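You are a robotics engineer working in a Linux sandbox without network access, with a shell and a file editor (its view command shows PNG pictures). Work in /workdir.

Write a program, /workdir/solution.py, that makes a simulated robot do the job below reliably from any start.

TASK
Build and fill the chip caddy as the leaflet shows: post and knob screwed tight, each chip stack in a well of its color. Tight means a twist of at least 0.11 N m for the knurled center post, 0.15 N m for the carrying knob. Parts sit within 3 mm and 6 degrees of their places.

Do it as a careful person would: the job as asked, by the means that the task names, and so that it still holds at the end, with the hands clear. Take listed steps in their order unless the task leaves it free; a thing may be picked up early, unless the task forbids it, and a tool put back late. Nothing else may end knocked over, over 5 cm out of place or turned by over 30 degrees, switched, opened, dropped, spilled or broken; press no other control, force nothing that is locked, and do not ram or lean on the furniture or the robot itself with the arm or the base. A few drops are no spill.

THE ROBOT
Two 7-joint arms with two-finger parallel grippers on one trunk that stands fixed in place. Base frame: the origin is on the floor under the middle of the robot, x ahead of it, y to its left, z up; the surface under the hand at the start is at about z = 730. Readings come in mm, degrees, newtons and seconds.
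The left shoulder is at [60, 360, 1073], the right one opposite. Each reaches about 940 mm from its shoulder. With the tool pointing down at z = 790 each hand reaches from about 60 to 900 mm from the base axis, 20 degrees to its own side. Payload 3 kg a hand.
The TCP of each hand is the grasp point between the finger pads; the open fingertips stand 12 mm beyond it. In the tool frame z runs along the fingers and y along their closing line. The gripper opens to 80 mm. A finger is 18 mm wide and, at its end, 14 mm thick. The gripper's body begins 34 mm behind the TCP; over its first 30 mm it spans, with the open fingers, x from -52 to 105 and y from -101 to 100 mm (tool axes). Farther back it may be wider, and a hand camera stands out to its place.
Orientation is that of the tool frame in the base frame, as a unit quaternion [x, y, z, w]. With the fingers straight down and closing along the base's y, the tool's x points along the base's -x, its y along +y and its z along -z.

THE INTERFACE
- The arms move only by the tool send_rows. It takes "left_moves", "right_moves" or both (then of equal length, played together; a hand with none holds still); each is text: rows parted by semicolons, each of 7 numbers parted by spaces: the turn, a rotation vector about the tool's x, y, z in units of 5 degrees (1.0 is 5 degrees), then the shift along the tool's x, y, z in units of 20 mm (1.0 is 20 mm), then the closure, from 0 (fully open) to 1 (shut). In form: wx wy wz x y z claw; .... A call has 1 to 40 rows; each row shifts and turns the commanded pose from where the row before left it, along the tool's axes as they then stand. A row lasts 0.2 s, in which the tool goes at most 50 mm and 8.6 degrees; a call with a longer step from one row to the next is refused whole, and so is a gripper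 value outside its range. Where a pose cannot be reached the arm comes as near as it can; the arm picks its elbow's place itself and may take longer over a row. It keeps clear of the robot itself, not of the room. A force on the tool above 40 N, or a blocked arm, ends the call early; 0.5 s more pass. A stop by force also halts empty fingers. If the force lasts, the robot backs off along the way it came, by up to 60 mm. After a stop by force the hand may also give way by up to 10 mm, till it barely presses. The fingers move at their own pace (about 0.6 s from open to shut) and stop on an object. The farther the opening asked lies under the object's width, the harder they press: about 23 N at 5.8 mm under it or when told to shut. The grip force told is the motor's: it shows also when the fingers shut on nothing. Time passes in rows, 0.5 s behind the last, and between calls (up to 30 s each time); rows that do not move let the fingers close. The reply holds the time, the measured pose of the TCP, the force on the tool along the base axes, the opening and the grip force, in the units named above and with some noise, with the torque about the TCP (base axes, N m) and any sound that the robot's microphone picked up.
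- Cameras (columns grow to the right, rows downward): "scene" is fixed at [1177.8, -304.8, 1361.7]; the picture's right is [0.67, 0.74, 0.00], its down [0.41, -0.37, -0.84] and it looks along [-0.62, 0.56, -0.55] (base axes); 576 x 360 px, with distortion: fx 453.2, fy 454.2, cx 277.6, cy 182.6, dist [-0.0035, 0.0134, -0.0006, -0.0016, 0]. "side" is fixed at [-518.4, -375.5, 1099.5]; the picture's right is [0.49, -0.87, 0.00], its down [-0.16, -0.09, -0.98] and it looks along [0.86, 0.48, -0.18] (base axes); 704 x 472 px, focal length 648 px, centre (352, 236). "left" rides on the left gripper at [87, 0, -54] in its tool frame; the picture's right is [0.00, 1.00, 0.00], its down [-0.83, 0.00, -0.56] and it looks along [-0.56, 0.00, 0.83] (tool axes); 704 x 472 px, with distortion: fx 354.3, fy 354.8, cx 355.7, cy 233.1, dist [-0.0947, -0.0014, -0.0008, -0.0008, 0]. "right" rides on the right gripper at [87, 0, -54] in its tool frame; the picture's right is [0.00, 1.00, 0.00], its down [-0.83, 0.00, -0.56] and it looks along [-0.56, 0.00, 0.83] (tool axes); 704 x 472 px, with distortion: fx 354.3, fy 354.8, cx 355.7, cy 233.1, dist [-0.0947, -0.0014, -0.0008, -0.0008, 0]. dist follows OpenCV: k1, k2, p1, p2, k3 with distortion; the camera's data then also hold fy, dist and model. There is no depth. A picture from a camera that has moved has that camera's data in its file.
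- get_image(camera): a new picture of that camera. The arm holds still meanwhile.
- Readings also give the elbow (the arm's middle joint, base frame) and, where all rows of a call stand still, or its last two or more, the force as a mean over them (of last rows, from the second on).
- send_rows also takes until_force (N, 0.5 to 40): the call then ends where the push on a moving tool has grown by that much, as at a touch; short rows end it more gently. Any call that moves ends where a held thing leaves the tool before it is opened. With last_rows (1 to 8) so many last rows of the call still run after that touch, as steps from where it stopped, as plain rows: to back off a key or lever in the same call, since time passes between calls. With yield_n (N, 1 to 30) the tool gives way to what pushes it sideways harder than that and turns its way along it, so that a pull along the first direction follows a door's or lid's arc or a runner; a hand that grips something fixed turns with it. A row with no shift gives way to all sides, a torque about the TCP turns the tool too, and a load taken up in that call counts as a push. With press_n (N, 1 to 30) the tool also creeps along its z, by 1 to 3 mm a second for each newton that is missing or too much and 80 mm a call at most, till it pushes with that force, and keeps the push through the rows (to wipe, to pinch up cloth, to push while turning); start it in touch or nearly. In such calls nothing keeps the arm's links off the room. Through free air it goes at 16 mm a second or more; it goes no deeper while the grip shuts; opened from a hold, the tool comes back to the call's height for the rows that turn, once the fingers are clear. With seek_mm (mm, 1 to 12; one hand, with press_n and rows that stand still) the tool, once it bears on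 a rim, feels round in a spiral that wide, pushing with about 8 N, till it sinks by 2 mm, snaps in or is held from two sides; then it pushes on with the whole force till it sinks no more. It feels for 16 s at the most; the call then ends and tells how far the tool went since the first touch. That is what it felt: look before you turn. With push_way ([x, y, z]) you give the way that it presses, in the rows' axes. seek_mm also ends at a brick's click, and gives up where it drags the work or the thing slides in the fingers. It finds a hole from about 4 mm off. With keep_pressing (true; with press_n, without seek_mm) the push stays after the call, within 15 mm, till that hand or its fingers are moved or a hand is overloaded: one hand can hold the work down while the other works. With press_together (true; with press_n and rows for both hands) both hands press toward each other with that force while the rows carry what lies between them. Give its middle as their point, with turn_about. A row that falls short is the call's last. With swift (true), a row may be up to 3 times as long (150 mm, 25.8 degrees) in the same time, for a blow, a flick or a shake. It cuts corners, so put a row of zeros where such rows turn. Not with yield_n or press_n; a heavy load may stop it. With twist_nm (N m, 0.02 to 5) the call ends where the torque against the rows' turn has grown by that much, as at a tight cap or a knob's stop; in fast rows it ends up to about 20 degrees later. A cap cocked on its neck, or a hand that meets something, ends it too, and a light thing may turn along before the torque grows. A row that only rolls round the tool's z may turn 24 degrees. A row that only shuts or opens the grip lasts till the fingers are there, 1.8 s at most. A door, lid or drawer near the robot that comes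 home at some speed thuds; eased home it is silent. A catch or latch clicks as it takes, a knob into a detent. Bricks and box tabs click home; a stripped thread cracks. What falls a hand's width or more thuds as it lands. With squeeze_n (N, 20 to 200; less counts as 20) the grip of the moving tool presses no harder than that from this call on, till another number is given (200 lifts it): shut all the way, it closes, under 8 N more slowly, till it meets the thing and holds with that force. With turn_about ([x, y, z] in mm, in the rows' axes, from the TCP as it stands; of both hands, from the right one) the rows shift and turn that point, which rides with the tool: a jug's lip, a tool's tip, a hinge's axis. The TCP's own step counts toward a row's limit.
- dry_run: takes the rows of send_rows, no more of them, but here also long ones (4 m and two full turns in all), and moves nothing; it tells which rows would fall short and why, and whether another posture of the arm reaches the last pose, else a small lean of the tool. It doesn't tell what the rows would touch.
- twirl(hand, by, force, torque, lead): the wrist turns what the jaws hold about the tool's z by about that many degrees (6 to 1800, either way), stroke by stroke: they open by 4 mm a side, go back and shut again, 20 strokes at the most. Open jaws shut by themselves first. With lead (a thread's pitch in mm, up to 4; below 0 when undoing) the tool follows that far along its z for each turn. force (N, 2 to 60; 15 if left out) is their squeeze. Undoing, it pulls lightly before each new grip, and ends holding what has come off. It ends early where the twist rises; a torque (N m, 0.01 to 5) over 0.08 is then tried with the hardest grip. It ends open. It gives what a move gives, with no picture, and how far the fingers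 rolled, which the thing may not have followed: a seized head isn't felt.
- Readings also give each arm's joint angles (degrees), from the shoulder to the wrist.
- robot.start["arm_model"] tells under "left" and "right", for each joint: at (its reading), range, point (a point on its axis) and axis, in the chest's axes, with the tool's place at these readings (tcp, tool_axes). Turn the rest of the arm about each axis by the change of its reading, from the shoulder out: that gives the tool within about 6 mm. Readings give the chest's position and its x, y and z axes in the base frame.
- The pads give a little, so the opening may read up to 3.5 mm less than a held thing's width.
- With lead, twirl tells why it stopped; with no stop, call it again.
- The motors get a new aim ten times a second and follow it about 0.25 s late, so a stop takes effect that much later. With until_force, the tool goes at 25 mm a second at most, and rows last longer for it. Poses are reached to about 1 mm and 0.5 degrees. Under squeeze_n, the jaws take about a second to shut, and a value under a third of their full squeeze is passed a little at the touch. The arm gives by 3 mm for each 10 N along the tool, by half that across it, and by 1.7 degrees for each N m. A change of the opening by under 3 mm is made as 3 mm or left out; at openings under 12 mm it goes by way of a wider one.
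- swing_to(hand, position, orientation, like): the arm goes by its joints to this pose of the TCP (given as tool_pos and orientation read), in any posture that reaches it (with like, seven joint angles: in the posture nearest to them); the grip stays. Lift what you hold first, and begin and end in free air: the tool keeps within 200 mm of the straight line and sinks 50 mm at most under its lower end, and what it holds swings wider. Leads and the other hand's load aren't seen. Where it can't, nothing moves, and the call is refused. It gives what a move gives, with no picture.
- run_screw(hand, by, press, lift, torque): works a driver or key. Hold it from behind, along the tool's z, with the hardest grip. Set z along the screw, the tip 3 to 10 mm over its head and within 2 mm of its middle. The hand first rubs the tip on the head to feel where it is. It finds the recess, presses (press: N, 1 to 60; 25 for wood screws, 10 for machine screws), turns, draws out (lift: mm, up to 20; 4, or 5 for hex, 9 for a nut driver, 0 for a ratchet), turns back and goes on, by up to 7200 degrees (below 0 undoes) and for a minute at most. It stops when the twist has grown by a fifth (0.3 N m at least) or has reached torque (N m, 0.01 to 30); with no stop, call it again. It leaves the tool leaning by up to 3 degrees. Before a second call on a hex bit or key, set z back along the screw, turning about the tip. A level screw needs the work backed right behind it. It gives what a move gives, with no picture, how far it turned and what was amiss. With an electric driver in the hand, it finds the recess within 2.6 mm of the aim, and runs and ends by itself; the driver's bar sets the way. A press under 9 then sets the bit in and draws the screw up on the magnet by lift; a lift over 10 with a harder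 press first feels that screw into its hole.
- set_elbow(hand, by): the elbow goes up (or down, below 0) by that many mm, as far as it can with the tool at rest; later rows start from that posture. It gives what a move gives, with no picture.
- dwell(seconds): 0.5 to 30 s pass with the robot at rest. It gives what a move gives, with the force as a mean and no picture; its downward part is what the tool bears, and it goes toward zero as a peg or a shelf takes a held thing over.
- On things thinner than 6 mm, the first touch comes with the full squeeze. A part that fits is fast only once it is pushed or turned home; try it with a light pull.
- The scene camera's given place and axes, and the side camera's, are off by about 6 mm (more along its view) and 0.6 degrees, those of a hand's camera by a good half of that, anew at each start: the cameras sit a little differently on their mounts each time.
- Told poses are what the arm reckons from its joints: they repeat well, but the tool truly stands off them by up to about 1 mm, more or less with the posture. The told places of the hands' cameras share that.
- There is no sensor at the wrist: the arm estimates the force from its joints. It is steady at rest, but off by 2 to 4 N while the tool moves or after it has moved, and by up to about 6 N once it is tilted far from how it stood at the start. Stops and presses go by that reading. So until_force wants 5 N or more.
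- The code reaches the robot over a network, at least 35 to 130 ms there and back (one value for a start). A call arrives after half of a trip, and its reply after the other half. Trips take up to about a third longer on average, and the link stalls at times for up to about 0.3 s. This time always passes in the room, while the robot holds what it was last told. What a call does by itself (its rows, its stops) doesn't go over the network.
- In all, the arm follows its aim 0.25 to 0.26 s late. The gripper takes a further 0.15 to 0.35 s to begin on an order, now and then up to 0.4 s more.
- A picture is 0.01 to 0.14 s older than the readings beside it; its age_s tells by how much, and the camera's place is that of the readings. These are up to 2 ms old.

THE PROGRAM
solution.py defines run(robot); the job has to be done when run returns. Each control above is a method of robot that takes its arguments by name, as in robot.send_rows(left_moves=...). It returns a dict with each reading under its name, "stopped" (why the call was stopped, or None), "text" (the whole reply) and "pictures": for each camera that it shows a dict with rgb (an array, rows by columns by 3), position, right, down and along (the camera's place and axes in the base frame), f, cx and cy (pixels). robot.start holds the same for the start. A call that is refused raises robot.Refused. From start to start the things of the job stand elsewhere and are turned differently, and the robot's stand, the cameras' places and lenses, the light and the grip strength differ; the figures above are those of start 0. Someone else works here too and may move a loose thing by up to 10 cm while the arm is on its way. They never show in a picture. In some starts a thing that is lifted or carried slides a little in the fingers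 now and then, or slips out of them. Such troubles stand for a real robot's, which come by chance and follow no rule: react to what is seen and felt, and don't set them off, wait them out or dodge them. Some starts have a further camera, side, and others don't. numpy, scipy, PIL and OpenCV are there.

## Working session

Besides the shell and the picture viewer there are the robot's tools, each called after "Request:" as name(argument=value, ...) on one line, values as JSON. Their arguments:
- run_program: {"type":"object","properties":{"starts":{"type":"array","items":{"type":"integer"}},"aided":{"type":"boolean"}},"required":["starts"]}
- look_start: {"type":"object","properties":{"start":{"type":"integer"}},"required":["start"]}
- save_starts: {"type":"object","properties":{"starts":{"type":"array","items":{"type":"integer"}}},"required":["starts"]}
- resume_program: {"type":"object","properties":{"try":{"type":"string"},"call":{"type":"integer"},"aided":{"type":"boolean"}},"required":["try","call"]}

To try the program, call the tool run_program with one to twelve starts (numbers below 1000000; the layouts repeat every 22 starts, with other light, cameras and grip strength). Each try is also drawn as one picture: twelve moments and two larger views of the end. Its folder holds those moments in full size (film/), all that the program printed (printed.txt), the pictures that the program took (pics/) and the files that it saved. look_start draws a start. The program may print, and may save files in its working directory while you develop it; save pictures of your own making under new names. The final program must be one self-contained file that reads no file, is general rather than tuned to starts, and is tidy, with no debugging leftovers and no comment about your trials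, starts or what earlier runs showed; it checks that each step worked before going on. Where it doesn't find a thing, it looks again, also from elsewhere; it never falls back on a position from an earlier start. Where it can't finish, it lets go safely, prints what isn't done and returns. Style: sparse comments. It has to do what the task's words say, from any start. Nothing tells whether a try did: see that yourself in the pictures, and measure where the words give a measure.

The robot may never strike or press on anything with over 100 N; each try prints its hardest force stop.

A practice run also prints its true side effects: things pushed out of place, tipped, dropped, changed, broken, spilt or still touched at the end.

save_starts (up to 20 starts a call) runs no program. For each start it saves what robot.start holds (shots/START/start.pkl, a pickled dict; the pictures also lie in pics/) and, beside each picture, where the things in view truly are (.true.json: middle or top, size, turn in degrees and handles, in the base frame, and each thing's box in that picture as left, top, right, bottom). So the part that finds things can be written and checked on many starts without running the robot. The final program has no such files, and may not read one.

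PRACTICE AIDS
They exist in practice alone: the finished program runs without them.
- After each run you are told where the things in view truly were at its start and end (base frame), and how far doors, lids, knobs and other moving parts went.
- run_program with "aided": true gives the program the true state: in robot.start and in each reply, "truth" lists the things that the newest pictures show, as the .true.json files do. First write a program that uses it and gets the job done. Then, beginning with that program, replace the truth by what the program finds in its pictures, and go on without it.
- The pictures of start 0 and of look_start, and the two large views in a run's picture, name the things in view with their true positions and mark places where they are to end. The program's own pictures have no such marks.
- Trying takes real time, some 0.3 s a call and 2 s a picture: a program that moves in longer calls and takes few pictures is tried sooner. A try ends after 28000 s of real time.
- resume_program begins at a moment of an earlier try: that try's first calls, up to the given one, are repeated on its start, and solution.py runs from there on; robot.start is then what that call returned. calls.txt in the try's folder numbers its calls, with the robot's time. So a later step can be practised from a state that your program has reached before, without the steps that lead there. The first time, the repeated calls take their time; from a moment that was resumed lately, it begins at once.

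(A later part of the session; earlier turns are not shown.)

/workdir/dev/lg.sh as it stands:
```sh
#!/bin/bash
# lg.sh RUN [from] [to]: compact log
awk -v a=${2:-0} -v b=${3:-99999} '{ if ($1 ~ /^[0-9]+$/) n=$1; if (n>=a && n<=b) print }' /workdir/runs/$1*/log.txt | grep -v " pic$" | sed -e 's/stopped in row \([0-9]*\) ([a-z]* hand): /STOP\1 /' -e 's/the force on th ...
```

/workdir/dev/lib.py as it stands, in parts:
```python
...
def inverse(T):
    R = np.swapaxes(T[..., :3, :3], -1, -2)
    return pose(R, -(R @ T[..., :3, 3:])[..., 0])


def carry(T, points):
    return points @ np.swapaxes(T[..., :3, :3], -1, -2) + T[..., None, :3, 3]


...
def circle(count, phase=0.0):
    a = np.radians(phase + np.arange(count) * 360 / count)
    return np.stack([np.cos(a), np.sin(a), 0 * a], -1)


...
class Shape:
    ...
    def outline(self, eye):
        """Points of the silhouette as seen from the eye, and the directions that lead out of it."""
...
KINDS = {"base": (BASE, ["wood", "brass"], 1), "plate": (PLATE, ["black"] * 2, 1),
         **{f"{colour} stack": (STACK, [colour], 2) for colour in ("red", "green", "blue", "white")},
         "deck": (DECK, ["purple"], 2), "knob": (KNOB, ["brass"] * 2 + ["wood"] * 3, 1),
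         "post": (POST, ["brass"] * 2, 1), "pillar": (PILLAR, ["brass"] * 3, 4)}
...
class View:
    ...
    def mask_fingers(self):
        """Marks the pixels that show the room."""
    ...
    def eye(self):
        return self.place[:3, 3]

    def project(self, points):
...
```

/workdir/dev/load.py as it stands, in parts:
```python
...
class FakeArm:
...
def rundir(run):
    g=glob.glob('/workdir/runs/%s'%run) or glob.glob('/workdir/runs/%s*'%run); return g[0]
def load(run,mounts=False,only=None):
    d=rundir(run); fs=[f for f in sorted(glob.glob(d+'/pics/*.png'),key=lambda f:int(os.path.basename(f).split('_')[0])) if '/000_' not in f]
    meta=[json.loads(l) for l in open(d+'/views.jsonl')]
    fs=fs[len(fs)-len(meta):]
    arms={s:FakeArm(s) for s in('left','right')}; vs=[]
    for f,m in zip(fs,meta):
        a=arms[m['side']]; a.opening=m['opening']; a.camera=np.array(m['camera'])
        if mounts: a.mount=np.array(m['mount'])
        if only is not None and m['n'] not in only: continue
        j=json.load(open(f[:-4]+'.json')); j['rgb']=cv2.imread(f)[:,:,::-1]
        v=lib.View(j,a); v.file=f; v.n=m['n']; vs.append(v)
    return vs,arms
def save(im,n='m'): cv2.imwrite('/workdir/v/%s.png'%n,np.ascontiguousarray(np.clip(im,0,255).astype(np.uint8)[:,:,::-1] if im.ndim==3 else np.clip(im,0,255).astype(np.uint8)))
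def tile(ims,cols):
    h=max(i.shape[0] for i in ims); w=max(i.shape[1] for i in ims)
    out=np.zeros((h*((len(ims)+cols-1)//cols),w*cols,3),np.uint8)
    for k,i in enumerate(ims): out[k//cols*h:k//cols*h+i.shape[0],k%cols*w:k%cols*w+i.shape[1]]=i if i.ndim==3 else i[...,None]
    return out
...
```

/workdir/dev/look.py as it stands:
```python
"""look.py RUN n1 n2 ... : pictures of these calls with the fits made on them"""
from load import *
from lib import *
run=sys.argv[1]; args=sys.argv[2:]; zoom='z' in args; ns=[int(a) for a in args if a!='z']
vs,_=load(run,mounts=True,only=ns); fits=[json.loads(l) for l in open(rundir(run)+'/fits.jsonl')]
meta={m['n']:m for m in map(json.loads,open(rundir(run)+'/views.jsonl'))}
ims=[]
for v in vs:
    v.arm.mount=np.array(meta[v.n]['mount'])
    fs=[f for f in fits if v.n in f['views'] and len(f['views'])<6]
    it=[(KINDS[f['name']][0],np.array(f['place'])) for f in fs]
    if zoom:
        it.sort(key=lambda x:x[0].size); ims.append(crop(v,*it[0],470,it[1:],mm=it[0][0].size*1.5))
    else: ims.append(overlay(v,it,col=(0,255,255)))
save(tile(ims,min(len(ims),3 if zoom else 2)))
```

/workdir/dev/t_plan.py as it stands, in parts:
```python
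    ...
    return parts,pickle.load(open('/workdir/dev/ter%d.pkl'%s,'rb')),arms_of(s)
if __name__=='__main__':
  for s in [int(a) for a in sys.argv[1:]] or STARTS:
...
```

View /workdir/v/m.png

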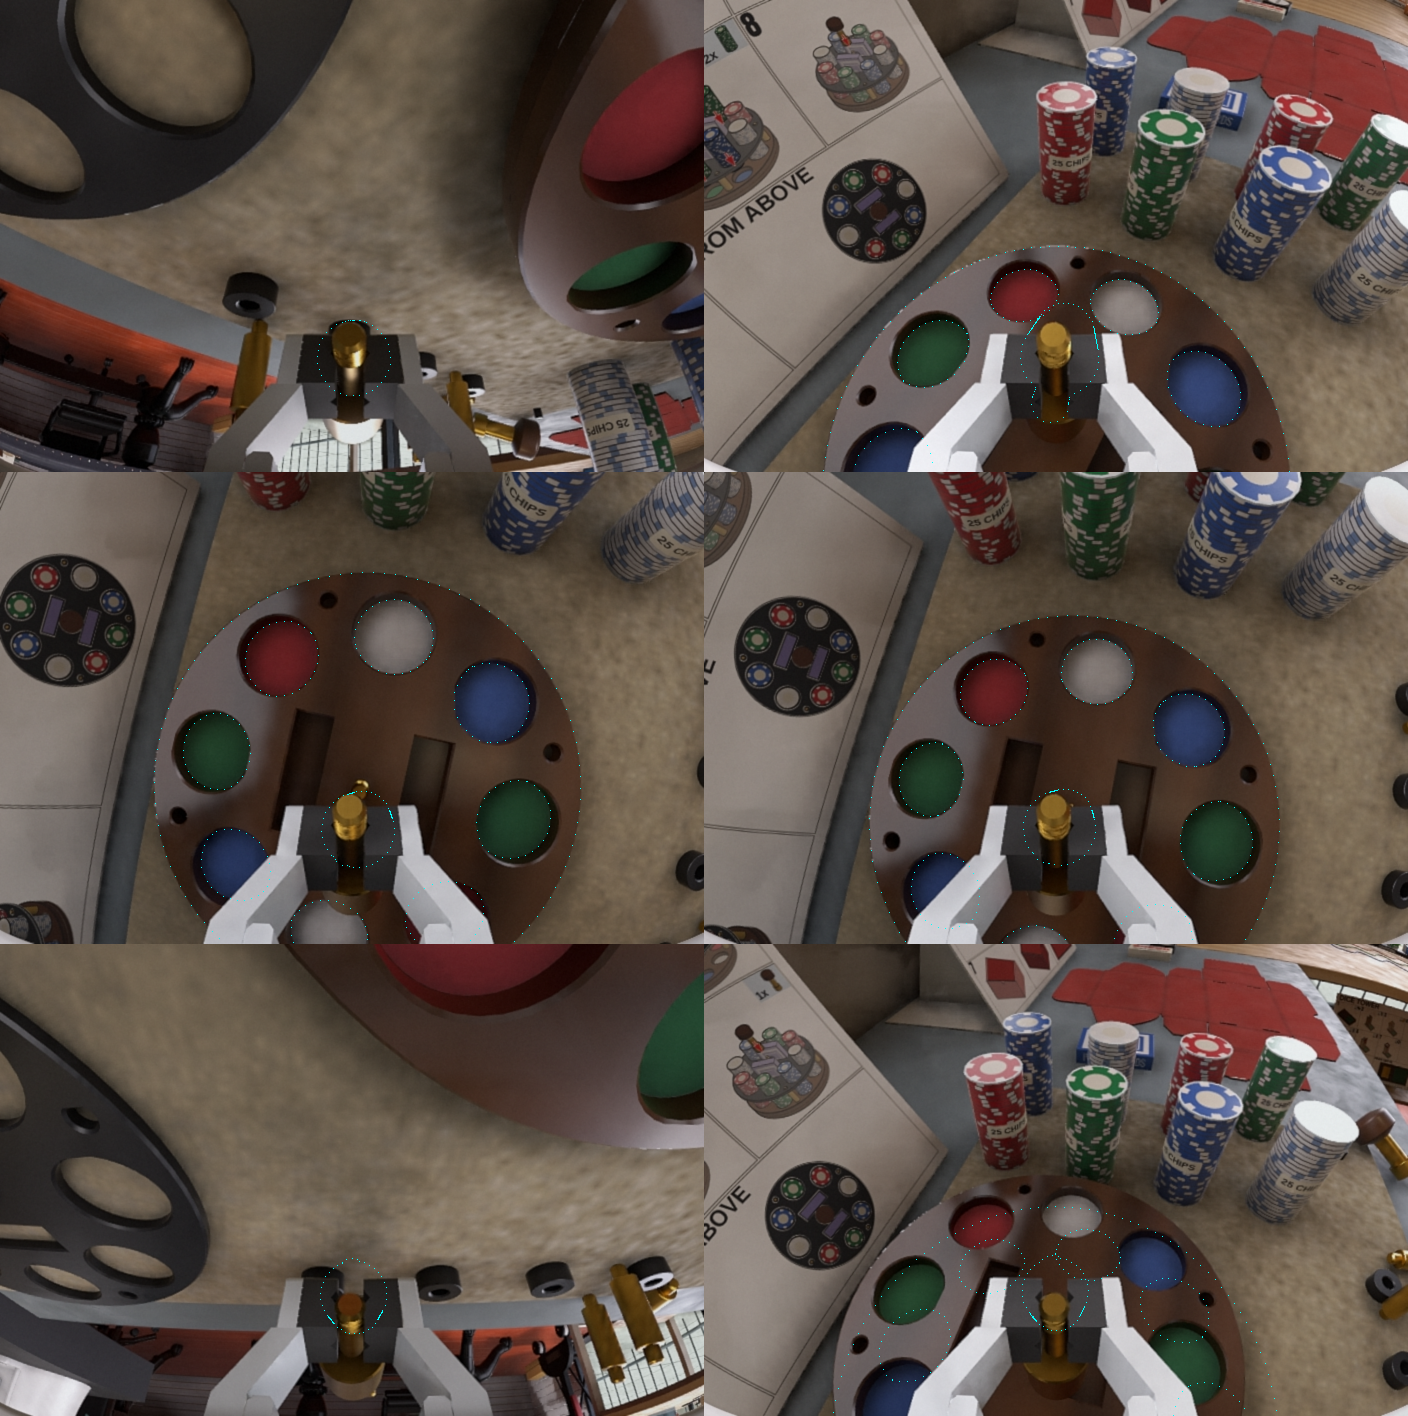

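```bash
cd /workdir; cat src/20_view.py src/25_fit.py src/50_find.py
```

```text
# ---------------------------------------------------------------- pictures

def ramp(value, zero, one):
    return np.clip((value - zero) / (one - zero), 0, 1)


def disc(radius):
    x, y = np.ogrid[-int(radius):int(radius) + 1, -int(radius):int(radius) + 1]
    return (np.hypot(x, y) <= radius + 0.3).astype(np.uint8)


def camera_pose(picture):
    axes = np.array([picture["right"], picture["down"], picture["along"]]).T
    return pose(Rotation.from_matrix(axes).as_matrix(), picture["position"])


class View:
    """One picture of a hand camera, with the place it was taken from."""

    def __init__(self, picture, arm):
        self.arm, self.opening = arm, arm.opening
        self.rgb = np.ascontiguousarray(picture["rgb"], np.uint8)
        self.told = camera_pose(picture)
        self.tool = self.told @ inverse(arm.camera)
        self.focal = np.array([picture["f"], picture.get("fy", picture["f"])])
        self.centre = np.array([picture["cx"], picture["cy"]])
        self.lens = np.array(picture.get("dist", np.zeros(5)), float)
        self.mask_fingers()

    @cached_property
    def smooth(self):
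        return cv2.GaussianBlur(self.rgb.astype(np.float32), (0, 0), 0.6)

    @cached_property
    def materials(self):
        """For each material, how much each pixel looks like it, from 0 to 1."""
        light = np.log(self.smooth * (180 / self.arm.white).astype(np.float32) + 10)
        level, red, blue = light.mean(2), light[..., 0] - light[..., 1], light[..., 2] - light[..., 1]
        hue, strength = np.degrees(np.arctan2(blue, red)), np.hypot(red, blue)

        def tinted(middle, width, least):
            off = np.abs((hue - middle + 180) % 360 - 180)
            return ramp(off, 1.3 * width, 0.8 * width) * ramp(strength, 0.75 * least, 1.25 * least)

        def blur(image, size):
            return cv2.GaussianBlur(image, (0, 0), size)

        def closed(image, size):
            return cv2.morphologyEx(image, cv2.MORPH_CLOSE, disc(size))

        def opened(image, size):
            return cv2.morphologyEx(image, cv2.MORPH_OPEN, disc(size))

        spotted = ramp(opened(closed(np.abs(blur(level, 0.5) - blur(level, 2)), 3), 5), 0.012, 0.03)
        neutral = ramp(np.hypot(blur(red, 1) + 0.03, blur(blue, 1) - 0.03), 0.17, 0.12)
        return {"brass": tinted(-74, 16, 0.44), "wood": tinted(-38, 17, 0.18) * ramp(level, 5.1, 4.8),
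                "black": ramp(level, 4.85, 4.6) * ramp(strength, 0.2, 0.13),
                "purple": closed(opened(tinted(78, 18, 0.1), 1) * ramp(level, 4.3, 4.6), 5),
                "red": closed(tinted(0, 16, 0.18), 5) * closed(spotted, 12),
                "green": closed(tinted(-143, 22, 0.15), 5),
                "blue": closed(tinted(115, 15, 0.22), 5),
                "white": opened(closed(neutral * np.maximum(spotted * ramp(blur(level, 2), 4.5, 4.8),
                                                            ramp(level, 5.4, 5.55)), 2), 5),
                "mat": tinted(-69, 15, 0.13) * ramp(strength, 0.42, 0.34) * ramp(level, 4.3, 4.6),
                "table": tinted(155, 30, 0.055) * ramp(strength, 0.2, 0.16) * ramp(level, 4.3, 4.6)}

    def mask_fingers(self):
        """Marks the pixels that show the room."""
        mask = np.zeros(self.rgb.shape[:2], np.float32)
        mask[5:-12, 5:-5] = 1
        for side in (1, -1):
            for upper, lower in zip(FINGER, FINGER[1:]):
                corners = [(x, side * (self.opening / 2 + y), z) for z, half, inner, outer in (upper, lower)
                           for x in (-half, half) for y in (inner, outer)]
                cv2.fillConvexPoly(mask, self.hull(carry(self.tool, np.array(corners))), 0)
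        self.open = cv2.erode(mask, np.ones((7, 7)))

    @property
    def place(self):
        return self.told @ self.arm.mount

    @property
    def eye(self):
        return self.place[:3, 3]

    def project(self, points):
        place = self.place
        q = (points - place[:3, 3]) @ place[:3, :3]
        depth = np.maximum(q[..., 2], 1e-3)
        x, y = np.clip(q[..., 0] / depth, -1.5, 1.5), np.clip(q[..., 1] / depth, -1.0, 1.0)
        k1, k2, p1, p2, k3 = self.lens
        r = x * x + y * y
        bulge = 1 + r * (k1 + r * (k2 + r * k3)) + 2 * (p1 * y + p2 * x)
        return np.stack([x * bulge + p2 * r, y * bulge + p1 * r], -1) * self.focal + self.centre

    def hull(self, points):
        return cv2.convexHull(np.rint(self.project(points)).astype(np.int32))
# ---------------------------------------------------------------- fitting shapes to pictures

def sample(image, pixels, outside=0):
    flat = np.reshape(pixels, (-1, 1, 2)) if np.ndim(pixels) != 3 else pixels
    found = cv2.remap(image, flat.astype(np.float32), None, cv2.INTER_LINEAR, borderValue=outside)
    return found.reshape(np.shape(pixels)[:-1] + image.shape[2:])


def likeness(colours, inside, outside):
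    """For each colour, how much more it is found among the inside samples than the outside ones."""
    light = np.log(colours + 10)
    features = np.stack([light.mean(-1) * 5 - 11, (light[..., 0] - light[..., 1]) * 12 + 12,
                         (light[..., 2] - light[..., 1]) * 12 + 12])
    bins = np.ravel_multi_index(tuple(features.astype(int)), (18, 26, 26), mode="clip")
    ours, theirs = (gaussian_filter(np.bincount(bins[:, chosen].ravel(), minlength=18 * 26 * 26)
                                    .reshape(18, 26, 26) / chosen.sum(), 0.6).ravel()[bins]
                    for chosen in (inside, outside))
    return (ours + 0.01) / (ours + theirs + 0.02)


def unhidden(view, points, others, size):
    """Which points of a part of this size the view shows, with the other parts in the way."""
    eye, seen = view.eye, sample(view.open, view.project(points)) > 0.99
    sight = unit(points.mean(0) - eye)
    for other in others:
        offset = other.centre - eye
        if np.linalg.norm(offset - (offset @ sight) * sight) < other.shape.size + size:
            back = inverse(other.place)
            seen &= other.shape.hit(carry(back, eye[None])[0], (points - eye) @ back[:3, :3].T) > 0.995
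    return seen


def trace(view, shape, place, others, reach):
    """Finds the shape's border in a picture, within reach of where it is expected."""
    points, outward = shape.outline(carry(inverse(place), view.eye[None])[0])
    world = carry(place, points)
    pixels = view.project(world)
    seen = unhidden(view, world, others, shape.size)
    if seen.sum() < 12:
        return None
    points, pixels = points[seen], pixels[seen]
    normals = view.project(world[seen] + 0.2 * outward[seen] @ place[:3, :3].T) - pixels
    scale = np.median(np.linalg.norm(normals, axis=1)) / 0.2
    normals = unit(normals)

    step = max(reach * scale, 1.8) / 8
    offsets = np.arange(-16, 17) * step
    colours = sample(view.smooth, pixels[:, None] + normals[:, None] * offsets[:, None])
    depth = min(16 * step, 1.5 * shape.radius * scale)
    total = np.cumsum(likeness(colours, (offsets < -2 * step) & (offsets >= -max(depth, 4 * step)),
                               offsets > 2 * step), 1)
    at = np.arange(8, 25)
    fall = (total[:, at - 1] - total[:, at - 8] - total[:, at + 7] + total[:, at]) / 7
    slope = np.linalg.norm(colours[:, at + 1] - colours[:, at - 1], axis=2)
    slope /= slope.max(1, keepdims=True) + 4 * step
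    merit = (np.maximum(fall, 0) + 0.08) * slope * np.exp(-0.5 * ((at - 16) / 10) ** 2)
    best = np.arange(len(points)), merit.argmax(1)
    found = pixels + normals * offsets[at][best[1], None]
    return view, points, found, normals, np.clip(fall[best] * 2.5, 0, 1) * slope[best], scale


def fit(shape, start, views, spread, others=(), reaches=(4, 2.5, 1.5, 1, 1), axes=np.eye(3), arm=None):
    """Refines a shape's pose from its outline; tells the pose and what share of the outline agrees.

    The spread (three shifts, three turns, in the given axes) says how far the start may be off.
    With an arm given, the mount of its camera is refined too.
    """
    frame = pose(axes, carry(start, shape.middle[None])[0])
    mount = arm.mount if arm else None
    spread = np.r_[0.3, spread, [4, 4, 4, 0.5, 0.5, 0.5] if arm else []]

    def arrange(x):
        if arm:
            arm.mount = mount @ pose(rotation(x[10:13]), x[7:10])
        return frame @ pose(rotation(x[4:7]), x[1:4]) @ inverse(frame) @ start

    def misses(x):
        place = arrange(x)
        return np.concatenate([np.sum((view.project(carry(place, points)) - found) * normals, 1) + x[0]
                               for view, points, found, normals, _, _ in traces])

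    x = np.zeros(len(spread))
    for reach in reaches:
        place = arrange(x)
        traces = [t for t in (trace(view, shape, place, others, reach) for view in views) if t]
        if not traces:
            return arrange(x * 0), 0.0
        trust = np.concatenate([t[4] for t in traces])
        scale = np.concatenate([np.full(len(t[4]), t[5]) for t in traces])
        miss = misses(x)
        slopes = np.stack([(misses(x + 0.01 * nudge) - miss) / 0.01 for nudge in np.eye(len(x))], 1)
        change = np.zeros(len(x))
        for share in (1, 0.5, 0.25):
            blur = np.maximum(share * reach * scale, 0.6)
            weights = 0.5 * trust / (1 + ((miss + slopes @ change) / blur) ** 2)
            change = np.linalg.solve(slopes.T * weights @ slopes + np.diag(spread ** -2.0),
                                     -slopes.T * weights @ miss - x / spread ** 2)
        x += change
    close = np.abs(misses(x)) < np.maximum(1.2, 0.6 * scale)
    return arrange(x), float(np.mean(trust * close))
# ---------------------------------------------------------------- finding the parts

def plane(xs, ys, z):
    return grid(xs, ys, [z]).reshape(len(xs), len(ys), 3)


def share_of(views, points, materials, known=()):
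    """In what share of the views each point looks like each material, where no known part may hide it."""
    total = np.zeros((len(materials),) + points.shape[:-1], np.float32)
    count = total + 0.4
    for view in views:
        pixels = view.project(points).astype(np.float32)
        free = view.open.copy()
        for part in known:
            cv2.fillConvexPoly(free, view.hull(carry(part.place, part.shape.edges[:, :3])), 0)
        for k, material in enumerate(materials):
            shown = view.materials[material] * view.open
            total[k] += sample(shown, pixels)
            count[k] += sample(np.maximum(shown, free), pixels)
    return total / count, count


def spot_base(views, z):
    """A rough pose of the base, from the ring of colours in its wells."""
    xs, ys = (np.arange(*ends, 3.0) for ends in TABLE.T)
    total, count = 0, 0.3
    for view in views:
        pixels = view.project(plane(xs, ys, z - 4))
        light, seen = np.log(sample(view.smooth, pixels) + 10), sample(view.open, pixels)[..., None]
        total, count = total + seen * (light - light.mean(-1, keepdims=True)), count + seen
    tints = dict(zip(("red", "green", "blue"), cv2.split(cv2.blur(total / count, (8, 8)))))
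    best = (-np.inf, None)
    for R in turn(UP, np.arange(-90, 90, 4.0)):
        shown = [np.roll(tints[colour], -np.rint(R @ at / 3).astype(int)[:2], (0, 1))
                 for colour, at in WELLS if colour != "white"]
        merit = np.minimum(shown, 0.45).mean(0) + np.min(shown, 0)
        i, j = np.unravel_index(merit.argmax(), merit.shape)
        if merit[i, j] > best[0]:
            best = merit[i, j], pose(R, (xs[i], ys[j], z))
    return best[1]


def spot_plate(views, z):
    """A rough pose of the guide plate, from its black face and the holes in it."""
    xs, ys = (np.arange(*ends, 3.0) for ends in TABLE.T)
    black = share_of(views, plane(xs, ys, z + 4), ["black"])[0][0]
    near = grid(np.arange(-120, 121, 3), np.arange(-120, 121, 3), [2])
    best = (-np.inf, None)
    for R in turn(UP, np.arange(-90, 90, 3.0)):
        solid = np.isfinite(PLATE.hit(1e5 * UP, near @ R - 1e5 * UP))
        rest = ~solid & (np.hypot(*near[:, :2].T) < 120)
        merit = cv2.filter2D(black, -1, (solid / solid.sum() - rest / rest.sum()).reshape(81, 81))
        i, j = np.unravel_index(merit.argmax(), merit.shape)
        if merit[i, j] > best[0]:
            best = merit[i, j], pose(R, (xs[i], ys[j], z))
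    return best[1]


def white_of(views, base):
    """The colour that a camera gives to the base's white wells."""
    floors = [at + 7 * circle(8) - WELL_DEPTH * UP for colour, at in WELLS if colour == "white"]
    pixels = [view.project(carry(base, np.concatenate(floors))) for view in views]
    return np.median(np.concatenate([sample(view.smooth, p)[sample(view.open, p) > 0.99]
                                     for view, p in zip(views, pixels)]), 0)


def colouring(part, views, others):
    """What share of the part's place shows the part's materials."""
    shown, others = [], [other for other in others if other is not part]
    for solid, material in zip(part.shape.solids, part.materials):
        core = solid - np.r_[0, 0, -1, 1, 1.5, 1.5 * (solid[5] > 0)]
        points = carry(part.place, filling(core, 2 * part.shape.step))
        for view in views:
            seen = unhidden(view, points, others, part.shape.size)
            shown.append(sample(view.materials[material], view.project(points))[seen])
    return np.concatenate(shown).sum() / (sum(map(len, shown)) + 20)


def is_shown(part, views, others):
    """Whether the part's last fit is borne out, by its outline alone or with its colours."""
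    return part.quality > 0.72 or part.quality > 0.42 and part.quality * colouring(part, views, others) > 0.2


def sightings(part, views, others):
    """What share of the part each view shows."""
    points, others = carry(part.place, part.shape.edges[::5, :3]), [other for other in others if other is not part]
    return np.array([unhidden(view, points, others, part.shape.size).mean() for view in views])


def refine(part, views, others, ground, doubt):
    """Fits a resting part anew to the nearest views that show it."""
    others = [other for other in others if other is not part]
    worth = sightings(part, views, others) / [np.linalg.norm(view.eye - part.centre) for view in views]
    views = [views[k] for k in np.argsort(worth)[::-1][:10] if worth[k] > 0]
    swing = doubt * 60 / part.shape.size
    reaches = [r for r in (9, 6, 4, 4, 2.5, 2.5) if r <= 1.5 * doubt] + [1.5, 1, 1]
    part.place, part.quality = fit(part.shape, part.place, views, [doubt] * 3 + [swing] * 3, others, reaches)

    # What stands is plumb and has its foot on the mat or the table; a frame may hide a deck's foot.
    part.put_upright()
    level = ground + MAT * (part.lowest > ground + MAT / 2)
    if part.tilt < 4 and abs(part.place[2, 3] - level) < (12 if part.name == "deck" else 3):
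        plumb = pose(along(UP, part.place[:3, 0]), (*part.centre[:2], level))
        part.place, part.quality = fit(part.shape, plumb, views, [doubt, doubt, 0.05, 0.01, 0.01, swing], others,
                                       (2.5, 1.5, 1))
    elif -3 < part.lowest - level < 1.5:
        if abs(part.tilt - 90) < 2.5 and part.shape is not KNOB:
            R = along(part.place[:3, 2] * (1, 1, 0), part.place[:3, 0])
            part.place = pose(R, part.centre - R @ part.shape.middle)
        part.place = moved(part.place, (level - part.lowest) * UP)


class Finder:
    """Looks for small parts in a box of space, by the materials that the views agree on."""

    CELL = 3.5

    def __init__(self, views, box, ground, known, names):
        self.views, self.ground, self.known = views, ground, known
        axes = [np.arange(*ends, self.CELL) for ends in (*box.T, (ground - 4, ground + 118))]
        self.points = grid(*axes).reshape(*map(len, axes), 3).astype(np.float32)
        self.materials = sorted({material for name in names for material in KINDS[name][1]})
        tall = [part for part in known if part.shape.size < 100]
        shares = share_of(views, self.points.reshape(len(axes[0]), -1, 3), self.materials, tall)[0]
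        self.votes = shares.reshape(-1, *self.points.shape[:3]) ** 2
        self.random = np.random.default_rng(len(views) + len(known))
        for part in known:
            self.clear(part)

    def cells(self, points):
        index = np.rint((points - self.points[0, 0, 0]) / self.CELL).astype(int)
        return tuple(np.moveaxis(np.clip(index, 0, np.array(self.points.shape[:3]) - 1), -1, 0))

    def clear(self, part):
        box = tuple(slice(a, b + 1) for a, b in self.cells(part.centre + np.outer((-1, 1), [part.shape.size + 8] * 3)))
        points = self.points[box]
        self.votes[(slice(None), *box)] *= part.distance(points.reshape(-1, 3)).reshape(points.shape[:3]) > 2.5

    def seeds(self, name, count):
        shape, materials, _ = KINDS[name]
        field = gaussian_filter(self.votes[self.materials.index(materials[0])], shape.solids[0, 4] / 2 / self.CELL)
        field = field[:, :, self.points[0, 0, :, 2] < self.ground + 30 + shape.high / 2].max(2)
        for _ in range(count):
            i, j = np.unravel_index(field.argmax(), field.shape)
            if field[i, j] < 0.06:
                return
            yield self.points[i, j, 0]
            cv2.circle(field, (int(j), int(i)), int((shape.radius + 10) / self.CELL), 0, -1)

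    def guess(self, name, seed):
        """The resting pose near the seed that best fills the votes and leaves few around it."""
        shape, materials, _ = KINDS[name]
        random = self.random
        probes = random.uniform(-1, 1, (6000, 3)) * (np.array([shape.radius, shape.radius, shape.high / 2]) + 8)
        gaps = shape.distance(probes + shape.middle)
        inner, outer = np.flatnonzero(gaps.min(1) < -1.5)[:70], np.flatnonzero(np.abs(gaps.min(1) - 6) < 2)[:70]
        chosen = np.r_[inner, outer]
        layers = np.array([self.materials.index(m) for m in materials])[gaps[chosen].argmin(1)]
        weights = np.r_[np.full(len(inner), 1 / len(inner)), np.full(len(outer), -0.8 / len(outer))]
        corners = shape.edges[::4, :3] - shape.middle

        # Heading, tilt, x, y, and how far above the table the part's lowest point is.
        count = 900
        trials = np.c_[random.uniform(0, 360, count), random.choice([0, 0, 0, 20, 45, 70, 90, 90, 90, 100], count),
                       seed[:2] + random.normal(0, shape.size / 3.5, (count, 2)),
                       random.choice([0, MAT, MAT, MAT + 5, MAT + BASE_HEIGHT], count)]
        for scatter in (1, 0.7, 0.5, 0.35, 0.25, 0):
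            R = turn(UP, trials[:, 0]) @ turn(X, trials[:, 1])
            centres = np.c_[trials[:, 2:4], self.ground + np.clip(trials[:, 4], 0, 36) - (R[:, 2] @ corners.T).min(1)]
            merit = self.votes[(layers, *self.cells(carry(pose(R, centres), probes[chosen])))] @ weights
            merit -= 0.004 * np.maximum(trials[:, 4] - MAT, 0)
            order = np.argsort(-merit)[:30]
            trials = np.repeat(trials[order], 12, 0)
            trials += scatter * random.normal(0, (14, 10, 5, 5, 3), trials.shape) * (random.random(trials.shape) < 0.6)
        best = order[0]
        return merit[best], pose(R[best], centres[best] - R[best] @ shape.middle)

    def find(self, name, count, least):
        """Adds the best few parts of this name to the known ones, if their outlines agree well enough."""
        guesses = sorted((self.guess(name, seed) for seed in self.seeds(name, 3 * count + 8)), key=lambda g: -g[0])
        tried, fitted = [], []
        for merit, place in guesses:
            part = Part(name, place)
            if merit < 0.08 or len(fitted) >= count and len(tried) >= count + 2:
                break
            if any(np.linalg.norm(part.centre - c) < 6 for c in tried) or any(part.overlaps(f[1]) for f in fitted):
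                continue
            tried.append(part.centre)
            refine(part, self.views, self.known, self.ground, 4)
            if 0.3 < part.quality < 0.6:
                refine(part, self.views, self.known, self.ground, 4)
            merit = (part.quality * colouring(part, self.views, self.known)
                     * ramp(sightings(part, self.views, self.known).sum(), 1, 3))
            if part.quality > least and merit > 0.5 * least and part.lowest > self.ground - 5:
                fitted.append((merit, part))
        for _, part in sorted(fitted, key=lambda f: -f[0]):
            if count and not any(part.overlaps(other) for other in self.known):
                self.known.append(part)
                self.clear(part)
                count -= 1
```

```bash
cd /workdir; for r in 45 46 47 48; do echo == $r; awk '/ pic$/{n=$1} /^TAKE/{t=$0; sub(/\[[^]]*\]/,"",t); sub(/->.*/,"",t)} /^   load/{print n, $2,$3, $0, "|", t}' runs/029_start$r/log.txt | python3 -c "
import sys,re
for l in sys.stdin:
    n=l.split()[0]; q=float(re.search(r' q([0-9.]+)',l)[1]); col=float(re.search(r'col(-?[0-9.]+)',l)[1]); mv=[float(x) for x in re.search(r'moved=\[([^]]*)\]',l)[1].split()]; dg=float(re.search(r'\] ([0-9.]+)deg',l)[1])
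    if q<0.62 or max(map(abs,mv))>2.2 or dg>2.5: print(n,q,col,mv,dg,l.split('|')[1].strip())
"; done
```

```text
== 45
79 0.65 0.59 [-0.8, 0.7, -8.4] 26.6 TAKE post  tilt90 left cost6.4 lean75 h47 tilts 15/75
84 0.37 0.63 [-2.4, -2.7, 6.5] 10.3 TAKE post  tilt90 left cost6.4 lean75 h47 tilts 15/75
88 0.79 0.84 [-2.7, -1.2, -8.3] 9.0 TAKE post  tilt90 left cost6.4 lean75 h47 tilts 15/75
92 0.27 0.8 [0.0, 0.0, 0.0] 0.0 TAKE post  tilt90 left cost6.4 lean75 h47 tilts 15/75
200 0.38 0.37 [0.2, 2.2, -17.6] 14.3 TAKE post  tilt90 left cost6.8 lean76 h58 tilts 14/76
204 0.25 0.36 [0.0, 0.0, 0.0] 0.0 TAKE post  tilt90 left cost6.8 lean76 h58 tilts 14/76
208 0.18 0.35 [0.0, 0.0, 0.0] 0.0 TAKE post  tilt90 left cost6.8 lean76 h58 tilts 14/76
393 0.87 0.91 [0.2, -0.4, -0.7] 2.7 TAKE pillar  tilt0 left cost3.6 lean0 h37 tilts 0/0
412 0.95 0.91 [-0.3, -1.3, 1.2] 3.9 TAKE pillar  tilt90 right cost9.9 lean58 h25 tilts 32/58
494 0.88 0.61 [-0.9, 2.1, -3.6] 1.6 TAKE deck  tilt0 right cost4.5 lean-0 h75 tilts 15/15
498 0.91 0.68 [-0.2, 0.3, -0.3] 3.3 TAKE deck  tilt0 right cost4.5 lean-0 h75 tilts 15/15
== 46
181 0.9 0.92 [2.4, -0.3, -19.6] 3.7 TAKE pillar  tilt0 left cost1.7 lean0 h34 tilts 0/0
340 0.59 0.68 [-0.6, 0.1, -0.8] 0.5 TAKE white stack  tilt0 left cost2.4 lean-15 h76 tilts 15/15
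546 0.79 0.6 [-0.6, -1.0, -3.1] 1.0 TAKE green stack  tilt0 left cost7.3 lean25 h70 tilts 25/25
582 0.59 0.53 [0.5, 1.4, -0.8] 1.0 TAKE knob  tilt0 right cost3.8 lean-30 h51 tilts 30/30
== 47
91 0.6 0.73 [3.0, 3.7, -5.3] 6.6 TAKE post  tilt90 left cost3.2 lean-90 h18 tilts 0/0
95 0.91 0.83 [-4.7, -4.1, -1.7] 12.1 TAKE post  tilt90 left cost3.2 lean-90 h18 tilts 0/0
109 0.87 0.6 [-0.9, -0.6, 0.9] 5.9 TAKE post  tilt90 left cost3.2 lean-90 h18 tilts 0/0
231 0.49 0.36 [-0.3, -0.2, -13.7] 5.8 TAKE post  tilt90 left cost7.9 lean64 h58 tilts 26/64
235 0.63 0.8 [-6.4, -3.8, -3.2] 13.7 TAKE post  tilt90 left cost7.9 lean64 h58 tilts 26/64
239 0.91 0.85 [-5.4, -2.5, -4.8] 9.1 TAKE post  tilt90 left cost7.9 lean64 h58 tilts 26/64
518 0.72 0.67 [-0.1, -0.3, -2.6] 1.8 TAKE deck  tilt0 right cost5.5 lean0 h80 tilts 0/0
== 48
63 0.0 0.75 [0.0, 0.0, 0.0] 0.0 TAKE post  tilt90 left cost9.8 lean75 h58 tilts 15/75
162 0.84 0.92 [2.0, -0.7, -11.5] 0.5 TAKE pillar  tilt0 left cost0.8 lean0 h34 tilts 0/0
166 0.9 0.7 [0.3, 0.5, -2.9] 2.8 TAKE pillar  tilt0 left cost0.8 lean0 h34 tilts 0/0
```

```bash
cd /workdir/dev; cat > t_held.py <<'E'
from load import *
from lib import *
def held(run,ns=None):
    fits=[f for f in map(json.loads,open(rundir(run)+'/fits.jsonl')) if f['kind']=='load' and (ns is None or f['views'][0] in ns)]
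    meta={m['n']:m for m in map(json.loads,open(rundir(run)+'/views.jsonl'))}
    vs,_=load(run,mounts=True,only=[f['views'][0] for f in fits])
    for v,f in zip(vs,fits):
        m=meta[v.n]; a=FakeArm(m['side']); a.mount=np.array(m['mount']); a.white=np.array(m['white']); a.camera=np.array(m['camera']); a.opening=m['opening']; v.arm=a; v.mask_fingers()
        yield v,f
def draw(v,items,box=(230,472,230,474),s=2):
    im=cv2.resize(v.rgb,None,fx=s,fy=s,interpolation=cv2.INTER_CUBIC)
    edge=cv2.resize(v.open,None,fx=s,fy=s)>.5; edge=edge^cv2.erode(edge.astype(np.uint8),np.ones((3,3))).astype(bool); im[edge]=(255,0,0)
    for shape,T,col in items:
        P,_=shape.outline(carry(inverse(T),v.eye[None])[0])
        for u in (v.project(carry(T,P))+.5)*s-.5: cv2.circle(im,(int(round(u[0])),int(round(u[1]))),1,col,-1)
    im=np.ascontiguousarray(im[box[0]*s:box[1]*s,box[2]*s:box[3]*s]); cv2.putText(im,str(v.n),(5,20),0,.7,(255,255,0),2); return im
if __name__=='__main__':
    ims=[]
    for a in sys.argv[1:]:
        run,ns=a.split(':')
        for v,f in held(run,[int(n) for n in ns.split(',')]):
            sh=KINDS[f['name']][0]; ims.append(draw(v,[(sh,np.array(f['before']),(0,255,0)),(sh,np.array(f['place']),(0,255,255))]))
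    save(tile(ims,3))
E
python3 t_held.py 029_start45:79,200 029_start47:231,235,239 029_start48:59,63,162 029_start46:181
```

```text
(no output)
```

View /workdir/v/m.png

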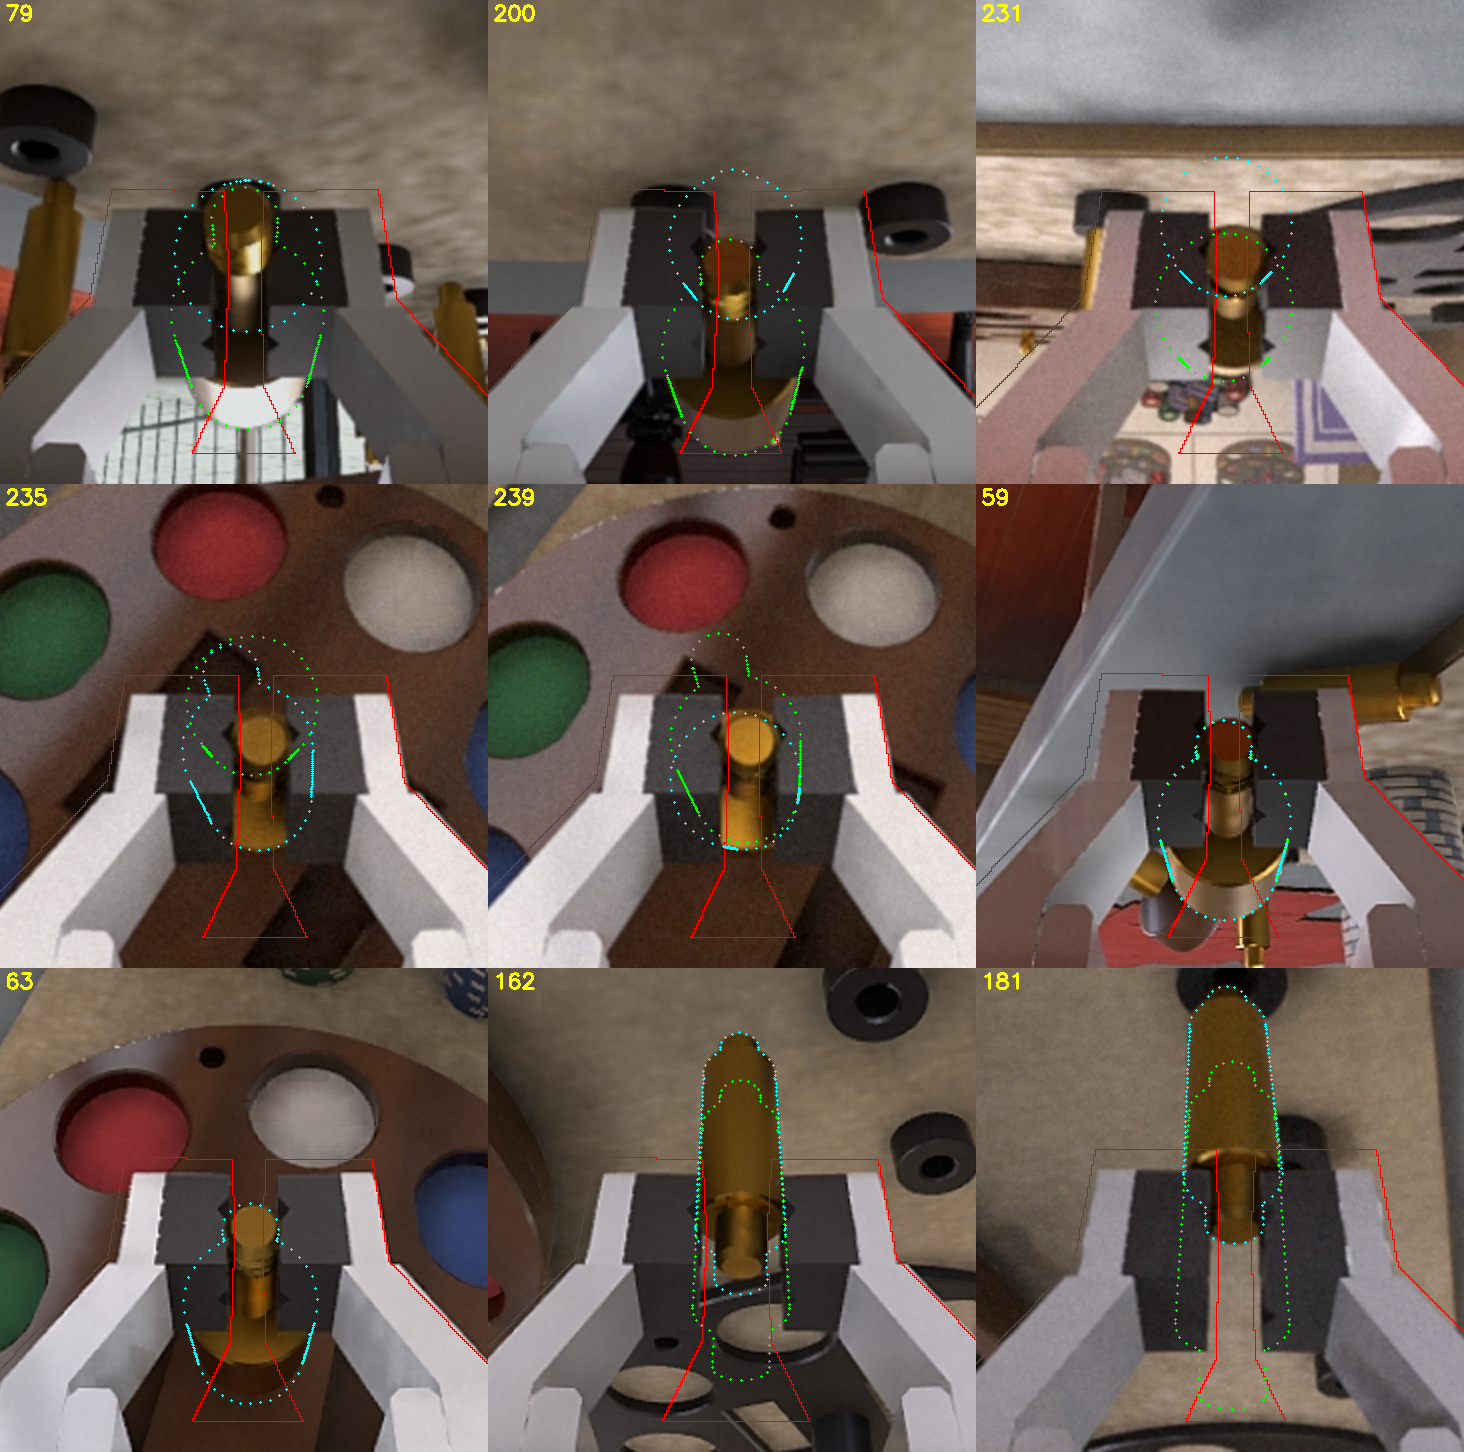

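```bash
cd /workdir; W=175 dev/lg.sh 029_start47 68 125 | grep -v "^ [0-9]* . swing"; cd dev; python3 look.py 029_start47 82 91 95 109; cp ../v/m.png ../v/a.png; python3 look.py 029_start45 166 175 183 191
```

```text
 68 l n1 t121 p=[272.7 -96.9 837.7] F=[1.4, -0.4, -0.1] w=79.6/0.1 (1s)
 there pillar True q0.85 col0.83 c=[270.8 -96.1 756.7] tilt0.0 moved=[-1.5 0.2 0.6] 0.3deg err=
CHECKPOINT 69 clock 225
TAKE post [749.5 23.7 751.9] tilt90 left cost3.2 lean-90 h18 tilts 0/0 -> spot [608. 24. 751.9]
 70 l n1 t139 p=[272.6 -96.7 856.2] F=[0.9, -0.5, 0.9] w=79.6/0.1 (13s)
 72 l n2 t142 p=[735. 16. 825.4] F=[1.2, -1.2, 0.9] w=79.6/0.0 (1s)
 there post True q0.74 col0.65 c=[748.2 27.2 751.9] tilt90.0 moved=[-1.3 3.5 0. ] 0.7deg err=
 74 l n1 t144 p=[733.2 19.4 826.1] F=[0.1, -1.1, 0.4] w=33.6/0.2 (2s)
 75 l n20 U t148 p=[733.4 19.6 753.3] F=[-0.1, -0.4, 2.0] w=33.6/0.0 (5s)
 76 l n1 t150 p=[733.4 19.7 753.3] F=[-0.7, 0.5, 1.3] w=23.2/22.6 (3s)
 77 l n4 t151 p=[733.6 20. 787.8] F=[-0.6, 0.1, -0.1] w=23.2/21.8 (3s)
 load post True q0.87 col0.84 c=[747.4 28. 786. ] tilt90.0 moved=[-0.9 0.5 -0.4] 0.3deg err=
 79 l n3 t152 p=[732.9 19.5 856.3] F=[-0.1, -0.4, -1.5] w=23.2/21.9 (2s)
 81 l n5 t156 p=[596. 12.2 775.7] F=[-0.9, -1.8, 1.5] w=23.2/22.1 (3s)
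 load post True q0.91 col0.86 c=[607. 23.7 773.3] tilt90.1 moved=[-0.1 -0.1 -0.4] 0.2deg err=
 83 l n1 t157 p=[598.7 12.7 760.9] F=[0.0, 2.5, 8.7] w=23.2/21.8 (2s)
 84 l n1 t157 p=[598.7 12.7 760.7] F=[3.7, 3.2, 10.7] w=23.2/21.8 (3s)
 85 l n7 U t159 p=[598.9 12.9 759.2] F=[0.6, -0.8, -1.0] w=23.2/21.9 STOP3 touch (3s)
 86 l n6 U t160 p=[599.3 12.7 759. ] F=[0.9, -0.9, 0.3] w=23.2/22.0 STOP3 touch (3s)
 87 l n2 t161 p=[599. 12.6 773.8] F=[0.9, -2.2, -1.3] w=23.2/21.6 (2s)
 LOWER False off=[ 2.1 0.4 19.7]
 88 l n3 t162 p=[598.7 13.5 857. ] F=[0.3, -1.1, -1.5] w=23.2/21.6 (2s)
 90 l n5 t164 p=[597.5 12.7 774.3] F=[1.0, -1.0, 0.6] w=23.2/21.7 (3s)
 load post True q0.60 col0.73 c=[611.6 28.1 766.8] tilt96.6 moved=[ 3. 3.7 -5.3] 6.6deg err=
 92 l n3 t166 p=[596.7 13. 855.7] F=[0.0, -1.8, -1.3] w=23.2/22.2 (3s)
 94 l n4 t168 p=[593. 7.9 776.8] F=[-0.8, -0.4, -0.9] w=23.2/21.6 (3s)
 load post True q0.91 col0.83 c=[603.5 19.5 770.1] tilt102.0 moved=[-4.7 -4.1 -1.7] 12.1deg err=
 96 l n3 t170 p=[592.7 7.8 856.1] F=[-0.3, -0.6, -0.8] w=23.2/21.9 (3s)
 98 l n5 t173 p=[596.1 10.5 775.1] F=[0.5, -2.1, 0.3] w=23.2/22.2 (3s)
 load post True q0.81 col0.81 c=[607.2 22.6 771.8] tilt90.1 moved=[-0.1 0. 0. ] 0.3deg err=
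 100 l n1 t174 p=[597.7 12.3 762.4] F=[0.2, 1.8, 7.5] w=23.2/22.1 (2s)
 101 l n1 t174 p=[598.1 12.7 760.9] F=[2.6, 3.3, 11.7] w=23.2/22.1 (2s)
 102 l n7 U t175 p=[597.5 12.5 759.7] F=[1.0, -0.9, 0.6] w=23.2/21.5 STOP3 touch (4s)
 103 l n6 U t177 p=[597.3 12. 759.8] F=[1.5, -0.8, 0.2] w=23.2/21.6 STOP4 touch (5s)
 104 l n2 t178 p=[596.6 12.4 774.8] F=[0.2, -0.6, -2.3] w=23.2/22.0 (2s)
 LOWER False off=[-0.1 0.6 19.6]
TROUBLE the post did not go into its place ['advance', 'put']
 105 l n10 t180 p=[ 596.6 11.8 1062.1] F=[0.9, -0.2, -1.4] w=23.2/21.8 (5s)
 108 l n15 t189 p=[486.5 -68.5 766. ] F=[0.3, -2.0, -0.1] w=23.2/22.0 (7s)
 load post True q0.87 col0.60 c=[486.3 -85.7 763.7] tilt95.6 moved=[-0.9 -0.6 0.9] 5.9deg err=
 110 l n13 U t191 p=[486.9 -68.8 750.2] F=[0.4, -1.0, 2.2] w=23.2/22.0 STOP6 touch (4s)
 111 l n10 U t192 p=[486.8 -68.5 750. ] F=[0.0, -0.1, 1.3] w=23.2/21.8 STOP3 touch (2s)
 112 l n1 t193 p=[486.8 -68.8 750. ] F=[0.0, -1.5, 0.5] w=29.2/0.0 (2s)
 113 l n6 t195 p=[485.4 -68.5 840.3] F=[0.6, -1.6, 0.0] w=29.2/0.1 (2s)
 114 l n1 t196 p=[485.5 -68.5 840.2] F=[0.6, -1.7, -0.1] w=80.0/0.0 (2s)
 115 l n1 t197 p=[485.5 -68.5 856.1] F=[0.1, -0.8, 1.2] w=80.0/0.0 (2s)
```

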